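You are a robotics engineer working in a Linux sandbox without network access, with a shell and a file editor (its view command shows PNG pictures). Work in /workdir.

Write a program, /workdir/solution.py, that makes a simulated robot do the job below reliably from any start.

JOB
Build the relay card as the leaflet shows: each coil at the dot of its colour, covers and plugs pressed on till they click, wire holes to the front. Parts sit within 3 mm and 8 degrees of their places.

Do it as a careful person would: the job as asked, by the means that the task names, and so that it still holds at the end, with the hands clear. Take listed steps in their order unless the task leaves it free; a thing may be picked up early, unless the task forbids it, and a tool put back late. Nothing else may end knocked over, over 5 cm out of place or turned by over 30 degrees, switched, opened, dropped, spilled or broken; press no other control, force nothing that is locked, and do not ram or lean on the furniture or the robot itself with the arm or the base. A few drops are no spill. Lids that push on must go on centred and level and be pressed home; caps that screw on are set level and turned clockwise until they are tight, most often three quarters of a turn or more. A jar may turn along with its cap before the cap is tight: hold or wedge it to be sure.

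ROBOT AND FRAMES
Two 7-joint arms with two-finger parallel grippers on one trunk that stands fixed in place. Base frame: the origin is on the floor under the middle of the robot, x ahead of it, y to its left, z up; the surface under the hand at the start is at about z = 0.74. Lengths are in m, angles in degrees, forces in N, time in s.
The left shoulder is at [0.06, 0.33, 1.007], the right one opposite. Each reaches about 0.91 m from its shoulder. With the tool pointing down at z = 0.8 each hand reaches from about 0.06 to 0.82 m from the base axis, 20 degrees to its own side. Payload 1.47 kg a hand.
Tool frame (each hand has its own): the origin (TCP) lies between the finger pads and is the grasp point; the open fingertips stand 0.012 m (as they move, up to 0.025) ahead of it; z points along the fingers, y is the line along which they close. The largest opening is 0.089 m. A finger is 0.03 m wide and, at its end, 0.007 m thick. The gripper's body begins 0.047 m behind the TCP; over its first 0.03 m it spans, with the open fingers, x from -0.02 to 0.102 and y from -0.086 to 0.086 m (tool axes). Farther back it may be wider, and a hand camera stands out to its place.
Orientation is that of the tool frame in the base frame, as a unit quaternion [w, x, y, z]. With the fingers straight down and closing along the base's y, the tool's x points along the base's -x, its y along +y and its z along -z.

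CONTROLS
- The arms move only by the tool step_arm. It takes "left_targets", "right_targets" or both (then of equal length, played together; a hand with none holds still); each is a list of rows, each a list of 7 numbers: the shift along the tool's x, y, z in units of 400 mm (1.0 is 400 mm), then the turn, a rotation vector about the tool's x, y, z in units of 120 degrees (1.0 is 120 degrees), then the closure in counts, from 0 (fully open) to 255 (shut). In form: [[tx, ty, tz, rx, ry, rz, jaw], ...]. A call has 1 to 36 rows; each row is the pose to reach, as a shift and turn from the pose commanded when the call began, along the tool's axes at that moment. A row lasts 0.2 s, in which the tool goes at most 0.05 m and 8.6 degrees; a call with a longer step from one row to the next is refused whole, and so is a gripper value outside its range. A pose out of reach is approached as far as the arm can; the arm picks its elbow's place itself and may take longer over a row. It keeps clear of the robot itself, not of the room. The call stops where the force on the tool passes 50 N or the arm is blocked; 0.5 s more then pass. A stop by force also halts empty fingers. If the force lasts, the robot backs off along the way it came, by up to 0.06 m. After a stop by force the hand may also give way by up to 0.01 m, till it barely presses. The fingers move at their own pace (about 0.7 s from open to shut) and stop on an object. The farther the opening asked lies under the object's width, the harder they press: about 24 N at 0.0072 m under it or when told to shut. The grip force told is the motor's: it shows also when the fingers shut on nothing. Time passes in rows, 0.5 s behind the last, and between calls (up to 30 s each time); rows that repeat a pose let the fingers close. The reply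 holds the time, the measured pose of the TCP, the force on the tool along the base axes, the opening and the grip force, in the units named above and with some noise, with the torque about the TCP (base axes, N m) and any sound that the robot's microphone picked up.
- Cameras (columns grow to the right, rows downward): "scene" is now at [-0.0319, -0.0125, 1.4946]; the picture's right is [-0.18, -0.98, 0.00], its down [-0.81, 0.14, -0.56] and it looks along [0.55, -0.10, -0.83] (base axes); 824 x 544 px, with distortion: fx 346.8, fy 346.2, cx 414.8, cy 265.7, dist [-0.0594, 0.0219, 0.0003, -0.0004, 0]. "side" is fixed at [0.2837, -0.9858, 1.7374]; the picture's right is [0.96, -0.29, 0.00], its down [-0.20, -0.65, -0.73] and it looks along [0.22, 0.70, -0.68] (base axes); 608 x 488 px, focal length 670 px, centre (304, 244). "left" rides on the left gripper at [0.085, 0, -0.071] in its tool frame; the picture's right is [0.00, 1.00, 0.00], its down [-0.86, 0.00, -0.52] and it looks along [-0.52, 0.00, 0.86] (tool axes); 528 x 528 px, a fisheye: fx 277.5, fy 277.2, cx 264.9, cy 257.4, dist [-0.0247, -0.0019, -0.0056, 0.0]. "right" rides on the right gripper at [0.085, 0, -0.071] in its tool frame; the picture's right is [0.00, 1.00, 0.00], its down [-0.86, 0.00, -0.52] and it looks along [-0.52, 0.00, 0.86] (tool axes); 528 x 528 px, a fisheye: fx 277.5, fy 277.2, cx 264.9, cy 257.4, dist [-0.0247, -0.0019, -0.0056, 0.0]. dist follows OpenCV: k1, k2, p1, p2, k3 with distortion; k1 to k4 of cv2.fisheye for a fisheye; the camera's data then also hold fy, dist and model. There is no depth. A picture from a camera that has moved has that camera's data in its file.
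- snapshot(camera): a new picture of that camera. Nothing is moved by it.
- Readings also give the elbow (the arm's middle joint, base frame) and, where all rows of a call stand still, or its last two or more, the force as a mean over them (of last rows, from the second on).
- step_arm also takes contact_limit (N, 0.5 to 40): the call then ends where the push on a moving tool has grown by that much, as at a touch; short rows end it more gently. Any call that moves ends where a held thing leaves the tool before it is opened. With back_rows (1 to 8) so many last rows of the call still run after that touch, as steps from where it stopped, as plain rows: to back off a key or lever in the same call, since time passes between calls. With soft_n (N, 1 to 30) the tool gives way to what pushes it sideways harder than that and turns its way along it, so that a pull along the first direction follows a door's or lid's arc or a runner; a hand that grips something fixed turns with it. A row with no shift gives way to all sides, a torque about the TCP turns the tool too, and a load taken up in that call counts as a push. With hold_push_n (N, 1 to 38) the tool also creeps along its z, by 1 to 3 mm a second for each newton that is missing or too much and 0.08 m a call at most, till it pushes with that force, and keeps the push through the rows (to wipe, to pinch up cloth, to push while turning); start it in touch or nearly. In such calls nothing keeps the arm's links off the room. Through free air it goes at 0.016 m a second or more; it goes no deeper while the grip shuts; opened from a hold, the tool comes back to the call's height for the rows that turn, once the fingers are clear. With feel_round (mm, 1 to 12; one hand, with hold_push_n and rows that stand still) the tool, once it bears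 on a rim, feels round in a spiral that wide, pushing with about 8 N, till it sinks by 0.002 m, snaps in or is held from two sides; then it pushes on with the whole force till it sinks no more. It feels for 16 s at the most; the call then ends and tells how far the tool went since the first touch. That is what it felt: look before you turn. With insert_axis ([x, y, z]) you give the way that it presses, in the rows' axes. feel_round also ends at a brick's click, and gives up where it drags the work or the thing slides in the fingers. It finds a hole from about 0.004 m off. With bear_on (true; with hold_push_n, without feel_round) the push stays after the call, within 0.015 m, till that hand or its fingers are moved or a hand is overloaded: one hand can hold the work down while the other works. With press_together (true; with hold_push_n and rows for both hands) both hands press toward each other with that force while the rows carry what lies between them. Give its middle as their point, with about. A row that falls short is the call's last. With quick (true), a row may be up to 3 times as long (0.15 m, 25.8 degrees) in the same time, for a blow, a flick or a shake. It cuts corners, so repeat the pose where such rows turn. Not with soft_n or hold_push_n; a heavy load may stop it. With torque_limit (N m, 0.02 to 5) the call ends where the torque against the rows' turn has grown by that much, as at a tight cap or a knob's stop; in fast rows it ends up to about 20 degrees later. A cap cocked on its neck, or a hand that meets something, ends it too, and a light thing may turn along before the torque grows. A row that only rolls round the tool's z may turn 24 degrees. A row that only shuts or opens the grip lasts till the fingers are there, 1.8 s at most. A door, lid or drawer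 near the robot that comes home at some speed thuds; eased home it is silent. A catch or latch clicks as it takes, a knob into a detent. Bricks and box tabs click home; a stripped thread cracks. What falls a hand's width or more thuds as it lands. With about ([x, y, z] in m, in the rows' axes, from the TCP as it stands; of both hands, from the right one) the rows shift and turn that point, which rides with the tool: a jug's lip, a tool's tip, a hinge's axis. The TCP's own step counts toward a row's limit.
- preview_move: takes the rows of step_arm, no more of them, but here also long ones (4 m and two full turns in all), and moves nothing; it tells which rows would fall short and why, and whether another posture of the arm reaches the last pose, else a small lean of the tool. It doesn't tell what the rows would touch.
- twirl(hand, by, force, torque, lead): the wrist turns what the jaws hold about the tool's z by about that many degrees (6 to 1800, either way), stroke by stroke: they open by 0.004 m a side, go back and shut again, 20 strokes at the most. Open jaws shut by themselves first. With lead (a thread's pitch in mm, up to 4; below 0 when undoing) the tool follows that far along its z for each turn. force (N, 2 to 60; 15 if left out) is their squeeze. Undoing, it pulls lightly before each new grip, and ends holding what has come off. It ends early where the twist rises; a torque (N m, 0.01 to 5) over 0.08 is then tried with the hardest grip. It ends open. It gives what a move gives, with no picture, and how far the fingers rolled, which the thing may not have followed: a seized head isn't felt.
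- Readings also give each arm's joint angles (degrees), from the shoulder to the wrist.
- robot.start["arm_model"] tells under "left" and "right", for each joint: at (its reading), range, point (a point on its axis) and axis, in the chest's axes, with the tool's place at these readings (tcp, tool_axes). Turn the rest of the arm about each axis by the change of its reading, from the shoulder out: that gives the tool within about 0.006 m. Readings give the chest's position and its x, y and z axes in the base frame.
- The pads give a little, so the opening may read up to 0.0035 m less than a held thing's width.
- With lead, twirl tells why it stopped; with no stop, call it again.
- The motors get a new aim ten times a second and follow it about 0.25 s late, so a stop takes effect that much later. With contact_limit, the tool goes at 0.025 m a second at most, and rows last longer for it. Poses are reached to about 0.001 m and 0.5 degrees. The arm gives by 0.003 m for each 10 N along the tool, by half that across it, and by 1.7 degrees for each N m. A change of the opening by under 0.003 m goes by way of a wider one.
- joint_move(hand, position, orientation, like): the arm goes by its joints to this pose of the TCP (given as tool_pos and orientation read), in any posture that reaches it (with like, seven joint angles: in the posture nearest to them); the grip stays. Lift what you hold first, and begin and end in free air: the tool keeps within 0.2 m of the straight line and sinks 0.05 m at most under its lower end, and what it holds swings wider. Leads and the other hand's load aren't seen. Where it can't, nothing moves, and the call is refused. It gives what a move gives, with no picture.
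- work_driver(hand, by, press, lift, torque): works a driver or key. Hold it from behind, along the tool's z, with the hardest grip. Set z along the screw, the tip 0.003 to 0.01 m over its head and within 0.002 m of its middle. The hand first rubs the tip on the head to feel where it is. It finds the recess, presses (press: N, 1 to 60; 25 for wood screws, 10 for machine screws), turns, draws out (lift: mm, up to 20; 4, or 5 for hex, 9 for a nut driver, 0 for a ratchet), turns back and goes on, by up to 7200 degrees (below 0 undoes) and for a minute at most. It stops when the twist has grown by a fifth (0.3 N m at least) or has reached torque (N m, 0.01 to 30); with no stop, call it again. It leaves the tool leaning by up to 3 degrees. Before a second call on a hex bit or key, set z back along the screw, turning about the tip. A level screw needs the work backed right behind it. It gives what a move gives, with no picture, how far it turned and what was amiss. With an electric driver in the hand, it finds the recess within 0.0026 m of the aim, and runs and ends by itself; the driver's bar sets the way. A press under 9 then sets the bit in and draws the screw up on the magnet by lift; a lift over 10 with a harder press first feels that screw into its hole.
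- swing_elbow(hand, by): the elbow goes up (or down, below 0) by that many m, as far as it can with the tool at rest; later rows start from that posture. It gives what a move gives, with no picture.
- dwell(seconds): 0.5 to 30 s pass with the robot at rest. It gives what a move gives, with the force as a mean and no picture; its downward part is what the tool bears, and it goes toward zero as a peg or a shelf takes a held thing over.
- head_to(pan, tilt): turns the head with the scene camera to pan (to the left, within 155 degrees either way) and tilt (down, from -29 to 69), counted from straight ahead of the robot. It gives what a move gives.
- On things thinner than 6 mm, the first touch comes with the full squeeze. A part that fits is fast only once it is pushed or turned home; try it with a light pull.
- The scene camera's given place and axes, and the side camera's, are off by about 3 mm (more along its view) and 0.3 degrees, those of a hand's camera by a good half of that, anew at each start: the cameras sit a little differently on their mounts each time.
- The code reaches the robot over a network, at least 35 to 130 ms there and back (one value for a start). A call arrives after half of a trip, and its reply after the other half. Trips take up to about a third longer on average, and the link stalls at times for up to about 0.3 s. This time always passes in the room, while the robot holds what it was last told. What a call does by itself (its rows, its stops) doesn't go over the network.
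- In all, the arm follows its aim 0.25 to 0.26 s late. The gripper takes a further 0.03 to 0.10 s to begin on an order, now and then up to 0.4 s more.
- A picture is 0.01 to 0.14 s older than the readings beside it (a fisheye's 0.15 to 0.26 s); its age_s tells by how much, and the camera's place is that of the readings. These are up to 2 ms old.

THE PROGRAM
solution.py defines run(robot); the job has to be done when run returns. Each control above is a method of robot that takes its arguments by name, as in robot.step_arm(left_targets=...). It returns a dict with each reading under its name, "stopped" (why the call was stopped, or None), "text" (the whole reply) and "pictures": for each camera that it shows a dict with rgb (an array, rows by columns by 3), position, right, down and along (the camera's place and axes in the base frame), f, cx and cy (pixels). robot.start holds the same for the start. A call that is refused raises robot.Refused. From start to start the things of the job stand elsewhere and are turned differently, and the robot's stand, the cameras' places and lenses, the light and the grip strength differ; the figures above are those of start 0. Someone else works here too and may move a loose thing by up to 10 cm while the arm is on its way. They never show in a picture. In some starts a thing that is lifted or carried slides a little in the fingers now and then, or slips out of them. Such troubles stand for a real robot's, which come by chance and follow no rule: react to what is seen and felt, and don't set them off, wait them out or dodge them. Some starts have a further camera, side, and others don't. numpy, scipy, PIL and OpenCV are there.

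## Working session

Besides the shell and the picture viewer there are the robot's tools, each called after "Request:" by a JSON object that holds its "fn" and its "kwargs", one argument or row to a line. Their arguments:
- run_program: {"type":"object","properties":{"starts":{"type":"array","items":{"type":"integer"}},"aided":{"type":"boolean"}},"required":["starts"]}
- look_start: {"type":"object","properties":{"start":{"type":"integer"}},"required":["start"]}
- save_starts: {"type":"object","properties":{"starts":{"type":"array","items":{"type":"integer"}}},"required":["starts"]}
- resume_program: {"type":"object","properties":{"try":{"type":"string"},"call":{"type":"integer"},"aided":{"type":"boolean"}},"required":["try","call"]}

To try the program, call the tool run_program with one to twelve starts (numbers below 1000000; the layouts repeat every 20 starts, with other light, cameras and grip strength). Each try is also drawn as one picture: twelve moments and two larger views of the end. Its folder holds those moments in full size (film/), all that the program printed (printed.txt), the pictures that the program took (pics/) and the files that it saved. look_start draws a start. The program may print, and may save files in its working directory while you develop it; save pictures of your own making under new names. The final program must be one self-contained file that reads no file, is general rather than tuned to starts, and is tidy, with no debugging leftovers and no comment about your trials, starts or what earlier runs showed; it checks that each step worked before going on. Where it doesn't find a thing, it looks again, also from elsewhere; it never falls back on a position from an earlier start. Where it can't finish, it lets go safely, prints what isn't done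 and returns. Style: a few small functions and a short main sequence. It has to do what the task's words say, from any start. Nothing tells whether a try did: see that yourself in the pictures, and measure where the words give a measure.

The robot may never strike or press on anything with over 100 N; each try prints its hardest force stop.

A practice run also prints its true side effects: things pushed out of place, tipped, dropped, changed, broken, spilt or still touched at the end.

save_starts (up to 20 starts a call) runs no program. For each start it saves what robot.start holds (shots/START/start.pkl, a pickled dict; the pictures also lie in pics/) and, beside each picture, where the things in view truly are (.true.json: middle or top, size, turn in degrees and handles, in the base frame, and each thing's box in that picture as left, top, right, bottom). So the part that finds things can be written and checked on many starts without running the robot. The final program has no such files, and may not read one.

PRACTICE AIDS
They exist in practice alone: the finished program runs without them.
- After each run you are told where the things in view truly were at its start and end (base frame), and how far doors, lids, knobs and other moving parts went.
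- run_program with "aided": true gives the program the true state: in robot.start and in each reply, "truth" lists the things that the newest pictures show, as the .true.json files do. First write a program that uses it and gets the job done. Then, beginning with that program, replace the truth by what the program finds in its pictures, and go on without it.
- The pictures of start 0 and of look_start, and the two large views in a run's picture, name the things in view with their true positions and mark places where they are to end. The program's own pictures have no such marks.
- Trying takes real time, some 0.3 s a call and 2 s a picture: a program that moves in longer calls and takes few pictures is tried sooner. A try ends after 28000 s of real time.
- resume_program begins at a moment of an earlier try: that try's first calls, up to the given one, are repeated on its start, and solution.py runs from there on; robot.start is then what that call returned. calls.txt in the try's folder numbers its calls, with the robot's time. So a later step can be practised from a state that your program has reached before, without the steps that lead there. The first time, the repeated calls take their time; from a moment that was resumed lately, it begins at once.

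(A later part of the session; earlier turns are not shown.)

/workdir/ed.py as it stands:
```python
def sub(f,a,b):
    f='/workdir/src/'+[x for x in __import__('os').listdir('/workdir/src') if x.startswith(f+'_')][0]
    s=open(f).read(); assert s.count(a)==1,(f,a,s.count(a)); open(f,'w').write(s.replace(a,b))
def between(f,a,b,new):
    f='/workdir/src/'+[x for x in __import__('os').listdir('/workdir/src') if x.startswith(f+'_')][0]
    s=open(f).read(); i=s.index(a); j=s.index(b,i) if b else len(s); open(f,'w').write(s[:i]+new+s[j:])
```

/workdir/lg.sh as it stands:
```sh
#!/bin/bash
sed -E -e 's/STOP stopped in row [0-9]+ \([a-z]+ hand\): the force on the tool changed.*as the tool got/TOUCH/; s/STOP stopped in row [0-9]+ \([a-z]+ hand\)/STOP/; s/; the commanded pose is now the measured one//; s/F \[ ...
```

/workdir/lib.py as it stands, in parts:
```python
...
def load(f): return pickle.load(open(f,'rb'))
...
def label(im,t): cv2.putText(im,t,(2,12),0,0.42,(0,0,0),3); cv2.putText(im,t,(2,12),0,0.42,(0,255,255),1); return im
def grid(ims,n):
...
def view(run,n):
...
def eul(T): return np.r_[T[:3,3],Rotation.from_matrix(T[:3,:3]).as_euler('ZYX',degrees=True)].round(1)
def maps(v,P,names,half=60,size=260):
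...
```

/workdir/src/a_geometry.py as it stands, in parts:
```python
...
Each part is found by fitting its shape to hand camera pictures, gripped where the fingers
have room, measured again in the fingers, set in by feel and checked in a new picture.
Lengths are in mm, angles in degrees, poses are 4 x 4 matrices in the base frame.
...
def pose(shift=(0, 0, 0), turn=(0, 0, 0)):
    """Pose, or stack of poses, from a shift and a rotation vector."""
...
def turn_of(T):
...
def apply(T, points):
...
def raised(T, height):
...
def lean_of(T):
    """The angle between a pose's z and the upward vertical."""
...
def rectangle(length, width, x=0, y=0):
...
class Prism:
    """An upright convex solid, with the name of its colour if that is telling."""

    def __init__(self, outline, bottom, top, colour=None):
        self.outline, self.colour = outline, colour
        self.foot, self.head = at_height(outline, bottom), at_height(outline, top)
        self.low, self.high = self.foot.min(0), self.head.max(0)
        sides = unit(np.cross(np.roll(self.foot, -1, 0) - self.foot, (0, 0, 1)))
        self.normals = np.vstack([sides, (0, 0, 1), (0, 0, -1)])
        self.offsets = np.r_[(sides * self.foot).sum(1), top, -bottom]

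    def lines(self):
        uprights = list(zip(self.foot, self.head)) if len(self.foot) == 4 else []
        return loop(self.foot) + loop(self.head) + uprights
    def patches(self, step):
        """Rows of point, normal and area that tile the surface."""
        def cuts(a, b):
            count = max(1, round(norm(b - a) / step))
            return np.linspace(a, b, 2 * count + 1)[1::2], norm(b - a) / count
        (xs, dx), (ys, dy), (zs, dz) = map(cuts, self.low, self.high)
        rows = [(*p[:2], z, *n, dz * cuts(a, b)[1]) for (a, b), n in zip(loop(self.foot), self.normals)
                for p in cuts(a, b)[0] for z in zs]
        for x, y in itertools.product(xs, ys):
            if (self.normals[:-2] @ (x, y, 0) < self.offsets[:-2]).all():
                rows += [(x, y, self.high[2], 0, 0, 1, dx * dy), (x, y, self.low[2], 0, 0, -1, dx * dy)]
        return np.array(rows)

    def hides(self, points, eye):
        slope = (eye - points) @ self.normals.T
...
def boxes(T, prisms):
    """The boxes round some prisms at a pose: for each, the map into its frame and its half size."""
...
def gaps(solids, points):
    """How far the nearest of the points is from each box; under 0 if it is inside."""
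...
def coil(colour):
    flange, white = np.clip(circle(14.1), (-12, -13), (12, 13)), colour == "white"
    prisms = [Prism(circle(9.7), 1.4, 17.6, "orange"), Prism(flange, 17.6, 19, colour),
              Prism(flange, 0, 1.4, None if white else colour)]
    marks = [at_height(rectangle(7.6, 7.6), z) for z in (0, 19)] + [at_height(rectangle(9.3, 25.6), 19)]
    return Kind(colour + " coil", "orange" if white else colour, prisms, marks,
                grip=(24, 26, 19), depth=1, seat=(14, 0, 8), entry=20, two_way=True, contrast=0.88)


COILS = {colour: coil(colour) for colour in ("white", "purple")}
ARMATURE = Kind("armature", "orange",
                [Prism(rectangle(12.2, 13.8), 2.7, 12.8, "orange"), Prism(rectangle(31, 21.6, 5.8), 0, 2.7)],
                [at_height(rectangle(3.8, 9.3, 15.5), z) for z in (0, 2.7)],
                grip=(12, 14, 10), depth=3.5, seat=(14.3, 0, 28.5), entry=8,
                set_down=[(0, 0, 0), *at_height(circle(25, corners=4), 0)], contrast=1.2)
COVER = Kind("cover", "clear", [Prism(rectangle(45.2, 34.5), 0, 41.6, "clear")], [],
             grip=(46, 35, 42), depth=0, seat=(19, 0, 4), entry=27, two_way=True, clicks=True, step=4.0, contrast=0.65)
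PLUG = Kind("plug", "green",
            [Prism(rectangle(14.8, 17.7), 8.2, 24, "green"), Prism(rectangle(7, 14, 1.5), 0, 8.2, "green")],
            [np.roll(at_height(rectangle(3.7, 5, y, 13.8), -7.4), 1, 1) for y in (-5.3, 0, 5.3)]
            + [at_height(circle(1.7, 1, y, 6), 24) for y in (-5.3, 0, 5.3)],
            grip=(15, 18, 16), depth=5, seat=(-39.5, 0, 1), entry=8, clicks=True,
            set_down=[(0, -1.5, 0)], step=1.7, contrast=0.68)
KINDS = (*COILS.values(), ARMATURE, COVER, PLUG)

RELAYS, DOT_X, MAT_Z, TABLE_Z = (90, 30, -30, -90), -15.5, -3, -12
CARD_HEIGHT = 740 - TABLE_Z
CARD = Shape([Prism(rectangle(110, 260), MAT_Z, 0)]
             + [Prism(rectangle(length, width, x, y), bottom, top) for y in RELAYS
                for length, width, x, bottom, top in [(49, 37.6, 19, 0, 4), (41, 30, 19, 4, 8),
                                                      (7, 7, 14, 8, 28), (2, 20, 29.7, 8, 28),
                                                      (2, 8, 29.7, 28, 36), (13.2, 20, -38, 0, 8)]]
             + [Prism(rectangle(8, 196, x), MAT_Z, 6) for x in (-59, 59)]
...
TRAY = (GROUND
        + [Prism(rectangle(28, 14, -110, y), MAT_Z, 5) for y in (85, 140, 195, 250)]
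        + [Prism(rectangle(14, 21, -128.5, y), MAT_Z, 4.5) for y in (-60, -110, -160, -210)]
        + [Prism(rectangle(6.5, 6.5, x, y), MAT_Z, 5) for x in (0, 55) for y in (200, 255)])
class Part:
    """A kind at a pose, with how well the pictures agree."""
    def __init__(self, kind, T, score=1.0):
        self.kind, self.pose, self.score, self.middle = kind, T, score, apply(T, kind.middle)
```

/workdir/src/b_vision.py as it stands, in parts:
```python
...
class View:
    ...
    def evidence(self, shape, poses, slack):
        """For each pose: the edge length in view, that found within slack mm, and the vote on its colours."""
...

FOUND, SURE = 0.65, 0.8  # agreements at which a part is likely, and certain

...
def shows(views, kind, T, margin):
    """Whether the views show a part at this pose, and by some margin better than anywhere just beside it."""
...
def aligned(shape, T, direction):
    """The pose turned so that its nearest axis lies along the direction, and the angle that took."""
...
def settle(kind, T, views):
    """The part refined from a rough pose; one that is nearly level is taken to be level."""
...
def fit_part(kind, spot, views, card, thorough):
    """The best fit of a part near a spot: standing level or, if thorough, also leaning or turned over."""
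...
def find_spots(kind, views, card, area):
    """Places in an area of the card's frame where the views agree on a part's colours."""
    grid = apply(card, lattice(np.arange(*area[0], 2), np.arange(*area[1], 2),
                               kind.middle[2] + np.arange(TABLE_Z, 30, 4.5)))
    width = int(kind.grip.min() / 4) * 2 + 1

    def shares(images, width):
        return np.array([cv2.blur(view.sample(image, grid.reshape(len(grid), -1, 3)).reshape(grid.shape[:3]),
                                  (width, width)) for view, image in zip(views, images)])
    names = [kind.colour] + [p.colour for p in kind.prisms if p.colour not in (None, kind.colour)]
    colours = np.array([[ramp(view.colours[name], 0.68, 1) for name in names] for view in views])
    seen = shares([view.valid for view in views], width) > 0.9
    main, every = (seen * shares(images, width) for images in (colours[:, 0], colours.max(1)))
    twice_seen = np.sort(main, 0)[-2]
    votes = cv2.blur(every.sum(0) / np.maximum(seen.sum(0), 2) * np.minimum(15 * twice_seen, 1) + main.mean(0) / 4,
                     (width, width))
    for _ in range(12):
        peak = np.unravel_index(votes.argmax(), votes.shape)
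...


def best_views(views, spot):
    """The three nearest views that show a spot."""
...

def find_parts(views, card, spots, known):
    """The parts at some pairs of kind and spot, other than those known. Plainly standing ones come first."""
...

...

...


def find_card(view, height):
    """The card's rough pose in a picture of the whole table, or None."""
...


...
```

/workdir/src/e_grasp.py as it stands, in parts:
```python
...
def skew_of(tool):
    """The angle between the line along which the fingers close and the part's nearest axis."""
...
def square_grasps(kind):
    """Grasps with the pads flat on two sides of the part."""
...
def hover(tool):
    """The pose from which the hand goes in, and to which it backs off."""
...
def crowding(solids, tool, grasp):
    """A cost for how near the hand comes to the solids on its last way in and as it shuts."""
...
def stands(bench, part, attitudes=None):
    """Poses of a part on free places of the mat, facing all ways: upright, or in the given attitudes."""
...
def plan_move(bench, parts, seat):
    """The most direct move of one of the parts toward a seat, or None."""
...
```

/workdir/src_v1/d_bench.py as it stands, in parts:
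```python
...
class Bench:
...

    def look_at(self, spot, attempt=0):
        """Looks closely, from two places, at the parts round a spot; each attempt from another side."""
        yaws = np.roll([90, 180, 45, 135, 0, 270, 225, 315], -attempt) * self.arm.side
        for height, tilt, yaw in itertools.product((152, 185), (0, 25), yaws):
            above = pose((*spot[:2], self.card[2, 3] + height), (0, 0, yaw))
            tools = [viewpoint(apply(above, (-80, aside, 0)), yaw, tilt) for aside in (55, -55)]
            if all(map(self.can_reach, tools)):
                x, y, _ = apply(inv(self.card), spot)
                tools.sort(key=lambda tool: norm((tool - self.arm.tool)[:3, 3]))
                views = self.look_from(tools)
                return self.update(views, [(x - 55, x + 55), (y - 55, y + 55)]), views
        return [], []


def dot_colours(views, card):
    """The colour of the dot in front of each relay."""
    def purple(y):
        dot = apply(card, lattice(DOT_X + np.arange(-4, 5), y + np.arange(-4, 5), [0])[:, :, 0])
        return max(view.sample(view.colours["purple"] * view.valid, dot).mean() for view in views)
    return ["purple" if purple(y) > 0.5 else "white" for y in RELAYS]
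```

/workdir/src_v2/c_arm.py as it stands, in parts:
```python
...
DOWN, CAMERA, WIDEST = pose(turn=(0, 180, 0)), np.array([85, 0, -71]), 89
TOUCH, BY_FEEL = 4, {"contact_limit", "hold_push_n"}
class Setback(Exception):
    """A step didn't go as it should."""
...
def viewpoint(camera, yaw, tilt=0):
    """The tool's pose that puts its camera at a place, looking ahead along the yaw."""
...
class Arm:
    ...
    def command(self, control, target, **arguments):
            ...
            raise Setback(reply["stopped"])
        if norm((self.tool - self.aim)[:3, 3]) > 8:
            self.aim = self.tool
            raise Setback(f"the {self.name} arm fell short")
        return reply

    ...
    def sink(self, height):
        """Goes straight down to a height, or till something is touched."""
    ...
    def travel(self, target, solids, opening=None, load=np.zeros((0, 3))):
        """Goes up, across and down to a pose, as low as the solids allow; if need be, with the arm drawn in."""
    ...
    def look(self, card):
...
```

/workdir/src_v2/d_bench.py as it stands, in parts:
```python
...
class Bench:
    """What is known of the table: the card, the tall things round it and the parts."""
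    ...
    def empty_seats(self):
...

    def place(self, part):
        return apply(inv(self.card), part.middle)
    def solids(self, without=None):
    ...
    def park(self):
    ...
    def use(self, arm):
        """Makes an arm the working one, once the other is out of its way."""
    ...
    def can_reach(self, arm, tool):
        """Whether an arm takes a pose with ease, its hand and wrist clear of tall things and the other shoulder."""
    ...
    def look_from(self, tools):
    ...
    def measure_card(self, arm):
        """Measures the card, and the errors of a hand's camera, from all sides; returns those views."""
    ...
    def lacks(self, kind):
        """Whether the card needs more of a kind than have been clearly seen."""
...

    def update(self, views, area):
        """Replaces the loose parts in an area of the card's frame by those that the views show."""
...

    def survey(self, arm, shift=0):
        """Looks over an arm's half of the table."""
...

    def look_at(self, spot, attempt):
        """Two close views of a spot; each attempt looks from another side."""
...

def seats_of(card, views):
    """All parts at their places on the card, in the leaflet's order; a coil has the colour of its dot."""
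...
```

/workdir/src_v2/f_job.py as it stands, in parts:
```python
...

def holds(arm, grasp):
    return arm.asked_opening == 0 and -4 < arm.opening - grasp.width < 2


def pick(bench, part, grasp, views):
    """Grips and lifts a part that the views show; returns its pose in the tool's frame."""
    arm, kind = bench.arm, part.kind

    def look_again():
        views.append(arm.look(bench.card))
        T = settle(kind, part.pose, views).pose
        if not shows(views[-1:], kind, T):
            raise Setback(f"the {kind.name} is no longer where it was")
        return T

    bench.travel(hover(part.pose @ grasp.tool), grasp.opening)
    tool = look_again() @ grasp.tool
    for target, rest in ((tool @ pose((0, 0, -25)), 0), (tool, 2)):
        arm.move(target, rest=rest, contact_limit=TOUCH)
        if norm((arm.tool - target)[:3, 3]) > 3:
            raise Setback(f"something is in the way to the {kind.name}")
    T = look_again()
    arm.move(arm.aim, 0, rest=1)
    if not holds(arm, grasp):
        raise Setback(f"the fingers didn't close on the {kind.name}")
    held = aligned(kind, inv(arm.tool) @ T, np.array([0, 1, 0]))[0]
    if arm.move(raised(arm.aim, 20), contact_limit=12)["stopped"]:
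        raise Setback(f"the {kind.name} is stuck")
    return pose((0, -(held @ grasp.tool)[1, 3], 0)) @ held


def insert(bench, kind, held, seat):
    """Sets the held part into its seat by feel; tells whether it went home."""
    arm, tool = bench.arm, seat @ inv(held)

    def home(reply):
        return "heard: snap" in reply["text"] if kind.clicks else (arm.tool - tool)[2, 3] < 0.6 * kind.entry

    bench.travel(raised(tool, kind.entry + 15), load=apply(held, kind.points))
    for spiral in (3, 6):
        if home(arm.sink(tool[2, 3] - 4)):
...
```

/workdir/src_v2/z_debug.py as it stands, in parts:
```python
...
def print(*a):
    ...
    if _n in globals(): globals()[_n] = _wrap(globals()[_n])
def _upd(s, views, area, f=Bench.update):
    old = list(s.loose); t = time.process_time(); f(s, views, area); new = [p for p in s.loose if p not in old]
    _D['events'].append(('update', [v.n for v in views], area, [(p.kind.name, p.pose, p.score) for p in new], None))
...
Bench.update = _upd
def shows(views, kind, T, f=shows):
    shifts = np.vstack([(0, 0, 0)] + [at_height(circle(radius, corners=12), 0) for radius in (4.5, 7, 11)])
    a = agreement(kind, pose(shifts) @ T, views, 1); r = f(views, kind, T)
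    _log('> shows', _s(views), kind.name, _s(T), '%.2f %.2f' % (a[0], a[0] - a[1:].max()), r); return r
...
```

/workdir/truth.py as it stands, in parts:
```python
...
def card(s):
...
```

```bash
cd /workdir && python - <<'E'
from ed import *
between('d','    def update(','    def survey','''    def update(self, views, area, wanted=None):
        """Replaces the loose parts in an area of the card's frame by those that the views show.

        A cover's open side doesn't show, so it is taken to face the way it was last known to.
        """
        def inside(part):
            return all(low + 10 < value < high - 10 for value, (low, high) in zip(self.place(part), area))
        spots = [(kind, spot) for kind in KINDS for spot in find_spots(kind, views, self.card, area)]
        spots += [(part.kind, part.middle) for part in filter(inside, self.loose)]
        found = find_parts(views, self.card, spots, self.seated, wanted)
        for old, new in itertools.product(self.loose, found):
            if old.kind is new.kind is COVER and old.distance(new) < 25 and old.pose[:3, 2] @ new.pose[:3, 2] < -0.7:
                new.pose = new.pose @ TURNED_OVER
        self.loose = found + [old for old in self.loose if not inside(old) and all(old.distance(new) > 12 for new in found)]
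        self.loose = [part for part in self.loose if part.score > SURE or self.lacks(part.kind)]

''')
between('d','    def look_at(','def seats_of','''    def look_at(self, spot, attempt=0):
        """Two close views of a spot; each attempt, and each setback, has it seen from another side."""
        yaws = np.roll([90, 180, 45, 135, 0, 270, 225, 315], -attempt - self.setbacks)
        for arm in self.arms_in_turn():
            for height, tilt, yaw in itertools.product((152, 185), (0, 25), yaws * arm.side):
                above = pose((*spot[:2], self.card[2, 3] + height), (0, 0, yaw))
                tools = [viewpoint(apply(above, (-80, aside, 0)), yaw, tilt) for aside in (55, -55)]
                if all(self.can_reach(arm, tool) for tool in tools):
                    self.use(arm)
                    return self.look_from(sorted(tools, key=lambda tool: norm((tool - arm.tool)[:3, 3])))
        raise Setback("a place is out of the cameras' reach")

    def search(self, spot, attempt=0, wanted=None):
        """Finds the loose parts round a spot in close views, and returns those."""
        views = self.look_at(spot, attempt)
        self.update(views, [(middle - 55, middle + 55) for middle in apply(inv(self.card), spot)[:2]], wanted)
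        return views

    def measure(self, part):
        """A loose part as close views show it now, and those views."""
        for attempt in range(2):
            views = self.search(part.middle, attempt, part.kind)
            for seen in sorted(self.loose, key=part.distance):
                if seen.kind is part.kind and part.distance(seen) < 30:
                    return seen, views
        raise Setback(f"the {part.kind.name} is no longer where it was")

    def inspect(self):
        """Checks the uppermost parts that no click holds; one not seen in its seat counts as missing."""
        views = [self.arm.look(self.card)]
        uppermost = {round(self.place(part)[1]): part for part in self.seated}
        for part in (part for part in uppermost.values() if not part.kind.clicks):
            for attempt in range(3):
                if attempt:
                    views = self.look_at(part.middle, attempt - 1)
                seen = settle(part.kind, part.pose, views)
                if (seen.score > 0.5 and shows(views, part.kind, seen.pose, 0.1) and part.distance(seen) < 2.5
                        and norm(turn_of(seen.pose @ inv(part.pose))) < 6):
                    break
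            else:
                self.seated.remove(part)

    def take_stock(self):
        """After a setback: checks the card, then searches the table and between the relays for what is missing."""
        self.inspect()
        for arm in self.arms_in_turn():
            if any(map(self.lacks, KINDS)):
                self.survey(arm, (-30, 0, 40)[self.setbacks % 3])
        for y in (60, 0, -60):
            if any(map(self.lacks, KINDS)):
                self.search(apply(self.card, (15, y, 0)))


''')
sub('d','''    def place(self, part):''','''    def arms_in_turn(self):
        return sorted(self.arms, key=lambda arm: arm is not self.arm)

    def place(self, part):''')
sub('a','''apply(T, kind.middle)

''','''apply(T, kind.middle)

    def distance(self, other):
        return norm(self.middle - other.middle)

''')
sub('a','''KINDS = (*COILS.values(), ARMATURE, COVER, PLUG)
''','''KINDS = (*COILS.values(), ARMATURE, COVER, PLUG)
TURNED_OVER = pose(2 * COVER.middle, (180, 0, 0))
''')
between('b','def find_parts','def find_card','''def find_parts(views, card, spots, known, wanted):
    """The parts at some pairs of kind and spot, other than those known.

    Those that plainly stand need no thorough fit, unless they are of the wanted kind.
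    """
    parts = list(known)

    def apart(kind, spot):
        return all(norm((spot - p.middle) * (1, 1, 0.8)) > 0.45 * (kind.grip.min() + p.kind.grip.min()) for p in parts)

    for thorough, least in ((False, 0.92), (True, FOUND)):
        fits = [fit_part(kind, spot, best_views(views, spot), card, thorough or kind is wanted)
                for kind, spot in spots if apart(kind, spot)]
        for fit in sorted(fits, key=lambda part: -part.score):
            if fit.score > least and apart(fit.kind, fit.middle):
                parts.append(fit)
    return parts[len(known):]


''')
sub('c','''        if norm((self.tool - self.aim)[:3, 3]) > 8:
            self.aim = self.tool
            raise Setback(f"the {self.name} arm fell short")
''','''        miss = norm((self.tool - self.aim)[:3, 3])
        if miss > 4:
            self.aim = self.tool
        if miss > 15:
            raise Setback(f"the {self.name} arm fell short")
''')
between('f','def holds',None,'''def holds(arm, grasp):
    """Whether the fingers are shut on the part; one gripped askew may have turned to a narrower side."""
    return arm.asked_opening == 0 and max(grasp.width - 4 - skew_of(grasp.tool), 2) < arm.opening < grasp.width + 2


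def lift(arm, kind, height):
    if arm.move(raised(arm.aim, height), contact_limit=12)["stopped"]:
        raise Setback(f"the {kind.name} is stuck")


def pick(bench, part, grasp, views):
    """Grips and lifts a part that the views show; returns its pose in the tool's frame."""
    arm, kind = bench.arm, part.kind

    def look_again():
        views.append(arm.look(bench.card))
        T = settle(kind, part.pose, views).pose
        if not shows(views[-1:], kind, T, -0.1):
            raise Setback(f"the {kind.name} is no longer where it was")
        return T

    bench.travel(hover(part.pose @ grasp.tool), grasp.opening)
    tool = look_again() @ grasp.tool
    for target, rest in ((tool @ pose((0, 0, -25)), 0), (tool, 2)):
        arm.move(target, rest=rest, contact_limit=TOUCH)
        if norm((arm.tool - target)[:3, 3]) > 3:
            raise Setback(f"something is in the way to the {kind.name}")
    T = look_again()
    arm.move(arm.aim, 0, rest=1)
    if not holds(arm, grasp):
        raise Setback(f"the fingers didn't close on the {kind.name}")
    held = aligned(kind, inv(arm.tool) @ T, np.array([0, 1, 0]))[0]
    lift(arm, kind, 20)
    return pose((0, -(held @ grasp.tool)[1, 3], 0)) @ held


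def insert(bench, kind, held, seat):
    """Sets the held part into its seat by feel: it is then "home", or has "missed", or was "blocked" high up."""
    arm, tool = bench.arm, seat @ inv(held)

    def home(reply):
        return "heard: snap" in reply["text"] if kind.clicks else (arm.tool - tool)[2, 3] < 0.6 * kind.entry

    bench.travel(raised(tool, kind.entry + 18), load=apply(held, kind.points))
    for spiral in (3, 6):
        if home(arm.sink(tool[2, 3] - 4)):
            return "home"
        if (arm.tool - tool)[2, 3] > kind.entry + 8:
            return "blocked"
        if home(arm.move(arm.aim, rest=8, hold_push_n=18 if kind.clicks else 6, feel_round=spiral,
                         insert_axis=(-arm.aim[2, :3]).tolist())):
            return "home"
    return "missed"


def set_down(bench, kind, grasp, stand):
    tool = stand @ grasp.tool
    bench.travel(raised(tool, 15), load=apply(inv(grasp.tool), kind.points))
    bench.arm.sink(tool[2, 3] - 8)
    bench.loose.append(Part(kind, stand))


def put_aside(bench, part, grasp, blocked):
    """Takes a part that didn't go in to the mat. A cover that was blocked has its open side up."""
    lift(bench.arm, part.kind, part.kind.entry + 5)
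    free = (T for T in stands(bench, part, pose(turn=part.kind.set_down[:1]))
            if bench.can_reach(bench.arm, T @ grasp.tool) and crowding(bench.solids(), T @ grasp.tool, grasp) < 9)
    set_down(bench, part.kind, grasp, next(free, part.pose))
    if blocked and part.kind is COVER:
        bench.loose[-1].pose = bench.loose[-1].pose @ TURNED_OVER


def make(bench, move, views):
    """Makes a planned move and lets go; tells whether the part is then in its seat."""
    part, arm, grasp, goal, final = move
    bench.use(arm)
    bench.loose.remove(part)
    try:
        held = pick(bench, part, grasp, views)
        if not final:
            set_down(bench, part.kind, grasp, goal)
            return False
        outcome = insert(bench, part.kind, held, goal)
        if outcome != "home":
            put_aside(bench, part, grasp, outcome == "blocked")
        return outcome == "home"
    except Setback:
        arm.move(arm.aim)
        if holds(arm, grasp):
            arm.sink(CARD_HEIGHT)
        raise
    finally:
        arm.move(arm.aim, grasp.opening)
        arm.move(arm.aim @ pose((0, 0, -25)))
        arm.move(raised(arm.aim, 22), rest=2)


def fill(bench, seat):
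    """Brings a loose part into a seat, by way of the mat if need be. Parts astray on the card come first."""
    for _ in range(7):
        parts = sorted((p for p in bench.loose if p.kind is seat.kind), key=lambda part: -part.score)
        if not parts:
            raise Setback(f"no {seat.kind.name} is in sight")
        parts = [part for part in parts if (abs(bench.place(part)[:2]) < (65, 140)).all()] or parts
        rough = plan_move(bench, parts, seat)
        bench.use(rough.arm if rough else bench.arm)
        part, views = bench.measure(rough.part if rough else parts[0])
        move = plan_move(bench, [part] if part.kind is seat.kind else parts, seat)
        if not move:
            raise Setback(f"there is no room to grip the {seat.kind.name}")
        if make(bench, move, views):
            bench.seated.append(seat)
            bench.inspect()
            break
    if seat not in bench.seated:
        raise Setback(f"the {seat.kind.name} isn't in its seat")


def prepare(bench):
    """Finds the card, reads its dots and finds the parts."""
    bench.find_card()
    bench.seats = seats_of([view for arm in bench.arms for view in bench.measure_card(arm)], bench.card)
    for arm in bench.arms_in_turn():
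        bench.survey(arm)


def build(bench):
    """Fills the seats in turn, till all are filled or setbacks keep on without any gain."""
    most, patience, upset = 0, PATIENCE, False
    while patience and (not bench.seats or bench.empty_seats()):
        try:
            if not bench.seats:
                prepare(bench)
            elif upset:
                bench.take_stock()
            upset = False
            fill(bench, bench.empty_seats()[0])
        except (Setback, bench.robot.Refused) as setback:
            print(f"Setback: {setback}.")
            bench.setbacks, patience, upset = bench.setbacks + 1, patience - 1, True
        if len(bench.seated) > most:
            most, patience = len(bench.seated), PATIENCE


def run(robot):
    bench = Bench(robot)
    build(bench)
    try:
        bench.park()
    except (Setback, robot.Refused) as setback:
        print(f"The hand isn't parked: {setback}.")
    missing = [f"{seat.kind.name} {RELAYS.index(round(bench.place(seat)[1])) + 1}" for seat in bench.empty_seats()]
    if bench.seats and not missing:
        print("The card is built.")
    else:
        print("Not done (relays counted from the left):", ", ".join(missing) or "the whole card")
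''')
sub('f','def holds(','''PATIENCE = 8  # setbacks in a row after which the job is given up


def holds(''')
sub('d','def seats_of(card, views)','def seats_of(views, card)')
sub('z','def shows(views, kind, T, f=shows)','def shows(views, kind, T, margin, f=shows)')
sub('z','r = f(views, kind, T)','r = f(views, kind, T, margin)')
sub('z','def _upd(s, views, area, f=Bench.update)','def _upd(s, views, area, wanted=None, f=Bench.update)')
sub('z','f(s, views, area)','f(s, views, area, wanted)')
E
cat o1.txt o2.txt
```

```text
009_start24 35 FALSE plug [-36.9 -89.4  16.4   0.    0.  180. ] 0.48
009_start24 35 FALSE plug [ -34.8  -29.3   15.3 -179.2  -14.   178.9] 0.33
009_start24 35 29 spots 33s co1.24 co1.10 ar1.09 co1.06 co1.01 pl0.93 pl0.89 pl0.88 pl0.86
009_start33 35 FALSE cover [  13.7 -190.    -2.8  180.    -0.    -0. ] 0.41
009_start33 35 FALSE plug [-40.5 -88.9  14.6   0.3 -10.8 178.5] 0.38
009_start33 35 30 spots 31s co1.28 co1.18 co1.12 ar1.05 co1.05 pl0.94 pl0.91 pl0.90 pl0.87
```

```bash
cd /workdir; ps aux | grep t_false | head -3; sleep 420; cat o1.txt o2.txt | cut -c1-150
```

```text
agent    21136  0.0  0.0   4320  2628 ?        S    18:58   0:00 grep t_false
009_start24 35 FALSE plug [-36.9 -89.4  16.4   0.    0.  180. ] 0.48
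009_start24 35 FALSE plug [ -34.8  -29.3   15.3 -179.2  -14.   178.9] 0.33
009_start24 35 29 spots 33s co1.24 co1.10 ar1.09 co1.06 co1.01 pl0.93 pl0.89 pl0.88 pl0.86
009_start24 55 FALSE plug [ -37.4   89.3   15.3   -0.8    0.  -180. ] 0.32
009_start24 55 34 spots 32s wh1.14 wh1.14 pu1.07 pu1.06 ar1.04 ar1.03 ar0.96 ar0.89
009_start24 119 FALSE plug [ -25.5   29.3   -1.4 -177.6   76.     3.1] 0.36
009_start24 119 FALSE plug [-37.3  89.1  16.  179.8  -0.  180. ] 0.35
009_start24 119 31 spots 26s wh1.09 pu1.04 ar1.02 ar1.02 ar0.92 ar0.89 pu0.86
009_start24 278 FALSE plug [ -37.1   30.5   14.   177.8   -0.  -180. ] 0.39
009_start24 278 FALSE plug [-40.7  91.2  13.7  -0.5  -9.8 179. ] 0.32
009_start24 278 23 spots 27s ar1.02 ar0.94 ar0.92
009_start24 350 28 spots 22s ar0.95 ar0.91
009_start24 470 FALSE plug [ -37.3  -89.5   17.3 -179.5    0.  -180. ] 0.47
009_start24 470 39 spots 47s co1.27 co1.09 co1.06 co1.00 pl0.88 pl0.87 pl0.87 pl0.86
009_start29 35 FALSE plug [-40.5 -89.3  14.9   0.1 -10.9 179.4] 0.36
009_start29 35 FALSE cover [   7.5 -190.2    9.6    0.2   17.     0.6] 0.32
009_start29 35 29 spots 43s co1.17 co1.11 co1.09 co0.99 pl1.05 ar0.94 pl0.91 pl0.89 pl0.88
009_start29 55 FALSE white coil [ 231.3  270.8   37.3 -177.5   30.7  -37. ] 0.43
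009_start29 55 FALSE plug [-37.5  89.3  16.2 178.8  -0.  180. ] 0.39
009_start29 55 FALSE plug [-39.1  32.3  18.6   0.3  -6.2 174.7] 0.37
009_start29 55 OFF armature [-188.7  -16.1   -0.9  132.2   -0.2   14.7] 0.34 [ 5.2 -3.7  6.6] 6 tilt 28 yaw 36.0
009_start29 55 37 spots 34s wh1.21 wh1.18 ar1.12 pu1.10 ar1.07 ar1.01 ar0.99 pu0.88 ar0.34
009_start29 149 FALSE white coil [ 215.2  265.2   54.1 -170.8   47.2  -15.4] 0.48
009_start29 149 FALSE plug [-54.2  90.7   3.   55.4 -83.6 123.2] 0.44
009_start29 149 FALSE armature [-186.9   -9.2    2.  -156.    26.8  -29.6] 0.34
009_start29 149 34 spots 32s wh1.12 ar1.11 ar1.07 ar1.03 ar0.97 pu0.70
009_start29 169 FALSE plug [-40.3 -89.   15.2  -0.9  -9.5 179.3] 0.39
009_start29 169 35 spots 34s co1.23 co1.08 co1.07 co1.06 pl0.93 pl0.92 pl1.05 ar0.95 pl0.91 pu0.63
009_start29 194 FALSE armature [ 23.3   1.4   9.4 -79.2   7.   22.9] 0.51
009_start29 194 FALSE plug [ -40.2  -90.8   14.6   -0.2   -7.9 -179.3] 0.38
009_start29 194 FALSE armature [24.8 -3.6 -3.4 10.7 -0.  -0. ] 0.34
009_start29 194 MISS purple coil [20.  0. 14.] 103
009_start29 194 34 spots 27s co1.29 co1.15 co1.13 pl0.94 co0.92 pl1.06 pl0.90 pl0.88 ar0.63
009_start29 214 OFF purple coil [ 18.    8.9  11.3 -76.8  77.3   4.7] 0.51 [-1.  -0.5 -0.3] 0 tilt 103 yaw 9.0
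009_start29 214 FALSE plug [ -36.8   28.6   15.5    1.2    4.8 -173.9] 0.41
009_start29 214 FALSE plug [ -40.8   90.8   14.5   -0.2   -6.5 -179.2] 0.38
009_start29 214 32 spots 23s wh1.29 ar1.05 ar1.04 ar1.00 ar0.68 pu0.51
009_start32 35 FALSE plug [ -53.9  -29.2    6.6   -6.5  -78.4 -174.4] 0.45
009_start32 35 FALSE plug [ -37.2  -89.1   17.5  179.6    0.  -180. ] 0.42
009_start32 35 27 spots 32s co1.20 co1.06 co1.02 co0.94 pl0.92 pl0.91 pl0.87 pl0.86
009_start33 35 FALSE cover [  13.7 -190.    -2.8  180.    -0.    -0. ] 0.41
009_start33 35 FALSE plug [-40.5 -88.9  14.6   0.3 -10.8 178.5] 0.38
009_start33 35 30 spots 31s co1.28 co1.18 co1.12 ar1.05 co1.05 pl0.94 pl0.91 pl0.90 pl0.87
009_start33 55 FALSE plug [-39.3  39.3   6.7 -71.   72.6  16.9] 0.38
009_start33 55 FALSE plug [ -36.4   88.8   15.5  178.2   -0.  -180. ] 0.33
009_start33 55 39 spots 36s wh1.20 wh1.11 pu1.08 ar1.07 ar1.06 ar1.00 ar0.88 pu0.84
<sys>:0: UserWarning: Gimbal lock detected. Setting third angle to zero since it is not possible to uniquely determine all angles.
009_start33 121 FALSE plug [ -53.5   29.2    3.1 -178.   -90.     0. ] 0.5
009_start33 121 FALSE plug [-38.3 104.8   3.5  94.  -90.    0. ] 0.46
009_start33 121 FALSE white coil [ 214.   198.9   25.2 -167.4   53.2  -34.3] 0.34
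009_start33 121 42 spots 40s wh1.09 ar1.06 ar1.06 pu1.05 ar1.03 ar0.87 pu0.87
009_start36 35 FALSE plug [-36.9 -88.7  17.4  -1.3   6.8 177.5] 0.4
009_start36 35 25 spots 31s co1.25 co1.13 co1.11 co0.95 pl0.92 pl0.91 pl0.90 pl0.89
009_start36 55 FALSE plug [ -23.3   90.4    4.7 -178.5   90.     0. ] 0.51
009_start36 55 FALSE plug [ -54.8   28.9    6.6   -2.1  -70.1 -179.2] 0.32
009_start36 55 32 spots 26s wh1.18 wh1.16 pu1.09 ar1.08 ar1.07 ar1.01 ar0.95 pu0.91
009_start36 155 FALSE plug [ -37.    88.7   16.2   -0.6    0.  -180. ] 0.43
009_start36 155 FALSE plug [-24.4  31.   -1.1 147.9  76.6 -36.7] 0.37
009_start36 155 32 spots 32s wh1.17 ar1.07 ar1.07 ar1.01 ar0.97 pu0.96
009_start36 277 FALSE plug [-40.6  90.2  13.9   0.4  -6.3 179.6] 0.35
009_start36 277 FALSE plug [-37.5  29.7  14.  179.6  -0.  180. ] 0.34
009_start36 277 19 spots 13s ar1.10 ar1.03 ar1.01
009_start36 355 FALSE plug [-23.4  89.7   3.  112.2  83.7 -67.1] 0.48
009_start36 355 24 spots 18s ar0.94
009_start36 375 FALSE plug [ -24.9  -91.1   -0.2 -166.6   77.7   13.6] 0.47
009_start36 375 FALSE white coil [ 218.5 -162.2   32.9  178.3   50.4   11.7] 0.4
009_start36 375 FALSE cover [ 159.5 -281.     4.4  -85.6   -0.1   32.7] 0.31
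009_start36 375 39 spots 37s co1.15 co1.15 co1.12 co1.01 ar1.01 pl0.93 pl0.93 pl0.93 pl0.90
009_start39 32 FALSE plug [ -24.   -31.8   -1.5 -141.4   75.4   43.4] 0.32
009_start39 32 FALSE cover [   9.2 -190.4    3.5 -179.9   -0.    -0. ] 0.31
009_start39 32 36 spots 38s co1.23 co1.11 ar1.08 co1.03 ar1.02 co1.00 pl0.92 pl0.91 pl0.90 pl0.88
009_start39 52 FALSE plug [-37.4 104.3  10.2  87.9 -90.    0. ] 0.36
009_start39 52 FALSE plug [ -36.8   31.9   16.6   -1.4    7.5 -180. ] 0.36
009_start39 52 FALSE white coil [192.2  40.6  31.3 165.   24.2 -22.2] 0.34
009_start39 52 FALSE cover [-251.6  112.    32.2  -90.2  -90.     0. ] 0.31
009_start39 52 FALSE cover [-258.8  255.8   -3.1  -92.9    6.8  -24.4] 0.3
009_start39 52 46 spots 33s wh1.07 ar1.00 pu0.99 ar0.97 wh0.92 pu0.84 ar0.77
009_start39 182 FALSE plug [ -37.4   31.4   15.5   -3.     7.9 -177.1] 0.31
009_start39 182 FALSE cover [-252.   112.1   31.6   90.1   90.     0. ] 0.3
009_start39 182 39 spots 26s wh1.06 ar0.99 ar0.98 ar0.88
009_start39 285 FALSE plug [ -35.9   28.6   17.1   -4.7   11.3 -173.3] 0.37
009_start39 285 FALSE plug [-37.1  83.1  10.7  -2.    8.5 -95. ] 0.36
009_start39 285 37 spots 36s ar0.93 ar0.91 ar0.78
```

```bash
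cd /workdir && pkill -f t_false; python - <<'E'
from ed import *
sub('b','FOUND, SURE = 0.65, 0.8','FOUND, SURE = 0.58, 0.8')
sub('f','''        part, views = bench.measure(rough.part if rough else parts[0])
        move = plan_move(bench, [part] if part.kind is seat.kind else parts, seat)
''','''        part, views = bench.measure(rough.part if rough and rough.part in parts else parts[0])
        move = plan_move(bench, [part], seat)
''')
sub('f','''        views.append(arm.look(bench.card))
        T = settle(kind, part.pose, views).pose
        if not shows(views[-1:], kind, T, -0.1):
''','''        in_sight = gaps(bench.solids(), np.linspace(part.middle, apply(arm.tool, CAMERA))[4:]).min() > 2
        if in_sight:
            views.append(arm.look(bench.card))
        T = settle(kind, part.pose, views).pose
        if in_sight and not shows(views[-1:], kind, T, -0.1):
''')
E
cat > t_gap.py <<'E'
"""planner on parts resting on the card"""
import os; os.environ['OMP_NUM_THREADS']=os.environ['OPENBLAS_NUM_THREADS']='1'
from lib import *
import truth,sys,warnings; warnings.simplefilter('ignore')
class Fake:
    class Refused(Exception): pass
    def __init__(s,n): s.start=load(f'shots/{n}/start.pkl')
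rng=np.random.default_rng(int(sys.argv[1]))
def rest(k,prisms,x,y):
    lo=np.array([p[0] for p in prisms]); hi=np.array([p[1] for p in prisms]); com=k.middle if k is not ARMATURE else np.array([4.5,0,2.5]); P=k.points-com
    near=(lo[:,1]<y+70)&(hi[:,1]>y-70); lo,hi=lo[near],hi[near]
    def h(T):
        q=apply(T,P); ins=((q[:,None,:2]>lo[:,:2])&(q[:,None,:2]<hi[:,:2])).all(2); return np.where(ins,hi[:,2]-q[:,None,2],-99).max()
    T=pose((x,y,0),Rotation.random(random_state=rng).as_rotvec(degrees=True)*rng.choice([.2,1]))@pose(turn=(0,0,rng.uniform(0,360))); z=h(T)
    for i in range(1500):
        s=rng.choice([.3,1,2]); U=T@pose(turn=rng.normal(size=3)*3*s); U[:2,3]+=rng.normal(size=2)*.5*s; w=h(U)
        if w<z-.003: T,z=U,w
    return raised(T,z)@pose(-com)
for s in map(int,sys.argv[2:]):
    b=Bench(Fake(s)); b.card=pose(truth.card(s))
    b.tall=np.vstack([b.tall,boxes(b.card@pose((150,-100,-12),(0,18,0)),[Prism(rectangle(100,450,35),0,300)])])
    order=list(zip([COILS[c] for c in ('white','purple','purple','white')],RELAYS))+list(itertools.product((ARMATURE,COVER,PLUG),RELAYS))
    b.seats=[Part(k,b.card@pose(np.add(k.seat,(0,y,0)))) for k,y in order]
    for i in (rng.integers(1,4),3,rng.integers(5,8),7,7,rng.integers(8,12),rng.integers(12,16)):
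        seat=b.seats[i]; k=seat.kind; b.seated=b.seats[:i]
        pr=[(p.low,p.high) for p in CARD.prisms+TRAY]+[(apply(inv(b.card)@q.pose,p.low),apply(inv(b.card)@q.pose,p.high)) for q in b.seated for p in q.kind.prisms]
        x=rng.uniform(-65,-15) if k is PLUG else rng.uniform(-40,100) if k is COVER else rng.uniform(-30,70); T=rest(k,pr,x,rng.uniform(-90,110))
        p=Part(k,b.card@T); b.loose=[p]; t=time.time(); m=plan_move(b,[p],seat)
        print(s,k.name,b.place(p).round(),eul(T)[3:].round(),'NONE' if not m else ('seat' if m.final else 'square' if any(m.grasp is g for g in square_grasps(k)) else 'pinch skew %.0f'%skew_of(m.grasp.tool))+' cost %.0f lean %.0f'%(m.grasp.cost,180-lean_of(p.pose@m.grasp.tool)),'t%.0f'%(time.time()-t),flush=True)
E
(timeout 560 python t_gap.py 1 0 2 3 8 18 19 > o1.txt 2>&1 &) ; timeout 560 python t_gap.py 2 1 4 5 10 12 17 > o2.txt 2>&1; cat o1.txt o2.txt
```

```text
0 purple coil [-17.  97.  12.] [-7. 90. 81.] pinch skew 2 cost 5 lean 0 t2
0 white coil [20.  0. 12.] [ 13.  90. -74.] square cost 4 lean 0 t2
0 armature [-15. -37.  10.] [ 89.   0. -11.] seat cost 28 lean 4 t1
0 armature [54. 25. 12.] [179. -57.   0.] square cost 5 lean 3 t1
0 armature [ 75. -64.   5.] [-5.  0. -0.] seat cost 4 lean 0 t0
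0 cover [ 25. -69.  49.] [174. -13. -58.] seat cost 0 lean 44 t0
0 plug [-76.  19.   4.] [ -3. -90. 115.] square cost 32 lean 15 t4
2 purple coil [78. 70.  7.] [-11.   0.   0.] seat cost 4 lean 0 t0
2 white coil [51. 73. 15.] [ 93.   3. -28.] square cost 4 lean 13 t2
2 armature [ 82. -33.   8.] [-175.  -18.   -1.] seat cost 6 lean 3 t0
2 armature [ 42. -60.  12.] [44. -6. -5.] pinch skew 15 cost 18 lean 0 t7
2 armature [62. 66. 14.] [154.   0.  -0.] seat cost 6 lean 15 t1
2 cover [-17.  64.  23.] [ -58.   -3. -174.] square cost 6 lean 42 t0
2 plug [-61. -21.  17.] [ -1. -37.  -0.] seat cost 4 lean 22 t0
3 purple coil [-19. -84.  12.] [-141.    7.    5.] seat cost 4 lean 9 t0
3 white coil [-17.  92.  13.] [118.  -7.  16.] square cost 6 lean 7 t1
3 armature [ 49. -51.  12.] [167. -43.   0.] square cost 2 lean 13 t0
3 armature [84. 34.  5.] [120.  -0.   0.] seat cost 8 lean 0 t0
3 armature [ 10. -59.  10.] [172.  -0. -11.] pinch skew 8 cost 10 lean 0 t6
3 cover [-32.  49.  25.] [ 141.   -0. -162.] square cost 4 lean 42 t0
3 plug [-76. -84.   5.] [  75.   -0. -180.] square cost 31 lean 60 t5
8 white coil [-29. 105.  15.] [ 86. -63. 180.] square cost 6 lean 12 t3
8 white coil [-2. 61. 13.] [ 54. -20.   0.] square cost 12 lean 36 t3
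8 armature [88. 73.  5.] [-149.    0.    0.] seat cost 28 lean 15 t1
8 armature [75. 75.  5.] [-86.  -0.  -0.] seat cost 30 lean 15 t1
8 armature [ 29. -61.  10.] [178.  -0.  11.] pinch skew 2 cost 9 lean 0 t6
8 cover [ 7.  3. 40.] [ -4. -34. 133.] square cost 4 lean 34 t0
8 plug [-42. -69.   9.] [ 80.   0. -90.] square cost 31 lean 45 t1
18 purple coil [-14.  72.  12.] [-151.  -90.  -99.] pinch skew 5 cost 6 lean 0 t2
18 white coil [17. -0. 11.] [  89.  -10. -180.] pinch skew 1 cost 7 lean 0 t3
18 armature [-28.  80.  13.] [-45.  15.  -0.] seat cost 3 lean 15 t0
18 armature [77. 41.  5.] [-88.  -0.  -0.] seat cost 28 lean 15 t1
18 armature [-25.   0.   8.] [  28.    0. -111.] square cost 71 lean 9 t4
18 cover [ 77. -51.  23.] [179. -15.  -0.] seat cost 0 lean 15 t0
18 plug [-30.  -1.   7.] [-156.  -90.   14.] square cost 16 lean 15 t2
19 purple coil [-14.  59.  10.] [-28.  -0.   0.] seat cost 12 lean 15 t1
19 white coil [ 12. -60.  13.] [ 35.  10. -14.] pinch skew 22 cost 10 lean 0 t3
19 armature [ 78. -74.   4.] [ 82. -70. 180.] square cost 33 lean 5 t2
1 white coil [ 52. -76.  15.] [-152.    6. -176.] square cost 14 lean 51 t3
1 white coil [ 28. -60.  12.] [  1.  -0. -10.] square cost 2 lean 10 t2
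1 armature [ 55. -59.  14.] [-157.    6.    3.] seat cost 4 lean 7 t0
1 armature [ 38. -63.  10.] [ 90. -18.   1.] seat cost 28 lean 3 t0
1 armature [-16.  96.  10.] [ 84.  -0. -11.] seat cost 28 lean 4 t1
1 cover [55. 88. 27.] [-95.  -1.  21.] seat cost 0 lean 21 t0
1 plug [-38.  54.   7.] [ 42. -90.   1.] square cost 33 lean 15 t3
4 purple coil [78. 29.  7.] [ 63.  -0. 180.] pinch skew 3 cost 8 lean 0 t6
4 white coil [-16. -48.  12.] [169.  90. 148.] square cost 3 lean 0 t2
4 armature [-11.  73.   8.] [-161.   34.  180.] square cost 12 lean 26 t2
4 armature [38. 66. 14.] [-88.   7.  -1.] seat cost 3 lean 7 t0
4 armature [ 15. -55.  12.] [-90. -31.   0.] seat cost 6 lean 16 t1
4 cover [22. 53. 54.] [ 84. -47.   1.] seat cost 0 lean 32 t0
4 plug [-22.  99.   8.] [-177.    0. -180.] pinch skew 3 cost 32 lean 0 t9
5 white coil [-17.  26.  13.] [-98.   0.  90.] square cost 9 lean 45 t2
5 white coil [50. 66. 14.] [141.  17. -14.] seat cost 15 lean 13 t0
5 armature [49. 92. 13.] [-90.  -0. -35.] seat cost 26 lean 20 t0
5 armature [-35. 105.  11.] [ -4.   0. -22.] seat cost 4 lean 22 t1
5 armature [ -4. -62.  10.] [  2.  -0. -11.] seat cost 33 lean 19 t1
5 cover [21. -6. 66.] [136.  -0.   0.] seat cost 0 lean 0 t0
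5 plug [-21. -44.   7.] [  4. -90. -42.] NONE t10
10 white coil [72. 65. 11.] [-86.   2. -26.] square cost 0 lean 12 t0
10 white coil [39. -5. 13.] [58. 20. -0.] seat cost 6 lean 5 t0
10 armature [ 51. -44.  12.] [-90.   0.  28.] seat cost 28 lean 13 t1
10 armature [  7. -58.  10.] [ 1. -1. 11.] square cost 7 lean 11 t2
10 armature [-12.  65.  10.] [-18.  -0.  11.] seat cost 11 lean 11 t0
10 cover [ 77. 112.  19.] [147.  -3.   2.] seat cost 0 lean 4 t0
10 plug [-40.   2.   7.] [ 33. -90.  11.] square cost 31 lean 45 t1
12 purple coil [34. 61. 12.] [-56.  90.  31.] square cost 5 lean 0 t2
12 white coil [ 13. -59.  14.] [-16.   0. 180.] pinch skew 16 cost 12 lean 0 t2
12 armature [70. 68. 12.] [-18.  18.  -5.] seat cost 6 lean 5 t0
12 armature [-29.  51.   8.] [ 64.  34. 180.] square cost 12 lean 26 t1
12 armature [ -5. 117.  11.] [-118.   -0.   22.] seat cost 28 lean 7 t0
12 cover [74. 93. 19.] [-74.  -0.  74.] seat cost 10 lean 59 t0
12 plug [-60. -13.  14.] [-84.   0. 180.] square cost 14 lean 45 t2
17 white coil [82.  4.  7.] [  84.   -0. -180.] square cost 6 lean 30 t1
17 white coil [45. 29. 15.] [ -6. -63.   0.] square cost 12 lean 33 t3
17 armature [ 57. 106.   5.] [  2.  34. 180.] square cost 32 lean 11 t1
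17 armature [71. 93.  2.] [ 99.   0. 180.] pinch skew 6 cost 14 lean 0 t4
17 armature [ -9. -15.  11.] [-178.    0.  -89.] square cost 33 lean 16 t3
17 cover [22. 79. 66.] [-139.    0.   -0.] seat cost 0 lean 0 t0
17 plug [-36. -71.   9.] [-94.  -0.  90.] square cost 27 lean 30 t1
```

```bash
cd /workdir && python - <<'E'
from ed import *
sub('a','''    """An upright convex solid, with the name of its colour if that is telling."""

    def __init__(self, outline, bottom, top, colour=None):
        self.outline, self.colour = outline, colour
''','''    """An upright convex solid, with the name of its colour if that is telling; a shaded top doesn't show it."""

    def __init__(self, outline, bottom, top, colour=None, shaded=False):
        self.colour, self.shaded = colour, shaded
''')
sub('a','''        return np.array(rows)

    def hides''','''        return np.array([row for row in rows if not (self.shaded and row[5] > 0)])

    def hides''')
sub('a','Prism(flange, 0, 1.4, None if white else colour)','Prism(flange, 0, 1.4, colour, shaded=white)')
sub('a','''have room, measured again in the fingers, set in by feel and checked in a new picture.''','''have room, set in by feel, and checked by its click or in a new picture.''')
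sub('b','''    names = [kind.colour] + [p.colour for p in kind.prisms if p.colour not in (None, kind.colour)]
''','''    names = [kind.colour, *{p.colour for p in kind.prisms} - {None, kind.colour}]
''')
E
(timeout 570 python t_upd.py close 009_start24 009_start39 009_start33 > o1.txt 2>&1 &) ; timeout 570 python t_upd.py close 009_start36 009_start32 009_start29 007_start1 > o2.txt 2>&1; cat o1.txt o2.txt
```

```text
009_start24 574 FALSE cover [  53.8 -271.6   37.6  -90.    -7.5    1.2] 0.61
009_start24 50 fits; lowest [(0.58, 'cov'), (0.66, 'plu'), (0.67, 'plu'), (0.73, 'cov'), (0.8, 'cov')] xy err [0.7 1.1 1.5] t170
009_start39 29 fits; lowest [(0.67, 'whi'), (0.83, 'cov'), (0.84, 'whi'), (0.92, 'arm'), (0.93, 'whi')] xy err [0.5 1.  1.1] t110
009_start33 6 fits; lowest [(0.95, 'whi'), (0.96, 'arm'), (0.99, 'whi'), (1.02, 'pur'), (1.09, 'pur')] xy err [0.5 0.8 0.8] t15
009_start36 561 MISS clear relay cover [  57. -271.   18.] 0
009_start36 648 MISS clear relay cover [  57. -271.   18.] 0
009_start36 678 MISS clear relay cover [  50. -190.   18.] 0
009_start36 733 OFF cover [-130.1    9.7   -2.2    0.    -0.    -0. ] 1.29 [ 0.4 -0.1  0.9] 0 tilt 180 yaw -90.0
009_start36 764 OFF cover [-135.3    9.7   -2.2  179.7   -0.     0. ] 1.39 [ 1.2 -1.1  0.9] 0 tilt 180 yaw -90.0
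009_start36 28 fits; lowest [(0.78, 'cov'), (0.79, 'cov'), (0.82, 'pur'), (0.84, 'cov'), (0.95, 'pur')] xy err [0.8 1.6 1.9] t102
009_start32 13 fits; lowest [(0.92, 'whi'), (0.98, 'pur'), (0.99, 'pur'), (1.0, 'whi'), (1.01, 'arm')] xy err [0.5 1.  1.1] t56
009_start29 8 fits; lowest [(0.89, 'pur'), (0.92, 'whi'), (1.04, 'pur'), (1.08, 'arm'), (1.11, 'pur')] xy err [0.8 0.9 1. ] t28
007_start1 110 MISS white coil [ -0. 255.   6.] 0
007_start1 37 fits; lowest [(0.86, 'pur'), (0.91, 'plu'), (0.93, 'pur'), (0.94, 'pur'), (0.95, 'plu')] xy err [0.6 1.  1.5] t123
```

```bash
cd /workdir && ./lg.sh 009_start36 | grep -E "update \[v(67|68)" | cut -c1-150; cat > t_cov.py <<'E'
from lib import *
ims=[]
for run,ns,P in [('009_start24',[574,577,531,534,537,540,450,447],(50.3,-260.2,-2.6,-0.4))]:
    for n in ns:
        v=view(run,n); T=v.card@pose(P[:3],(0,0,P[3])); s,f,c=[float(x[0]) for x in v.evidence(COVER,T,0.6)]
        m=maps(v,apply(T,COVER.middle),['clear']*3,half=110,size=260)
        label(m[0],f'{run[-2:]} {n} e{(f-.4*s)/COVER.length:.2f} c{c/COVER.area:.2f}'); ims+=m
cv2.imwrite('v/cov1.png',grid(ims,6))
E
python t_cov.py
```

```text
> update [v672 v675] [] n 15 cpu0.6
> update [v678 v681] [cover(50.3 -190.1 -2.3|-0.2 0 0)1.19] n 16 cpu2.2
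```

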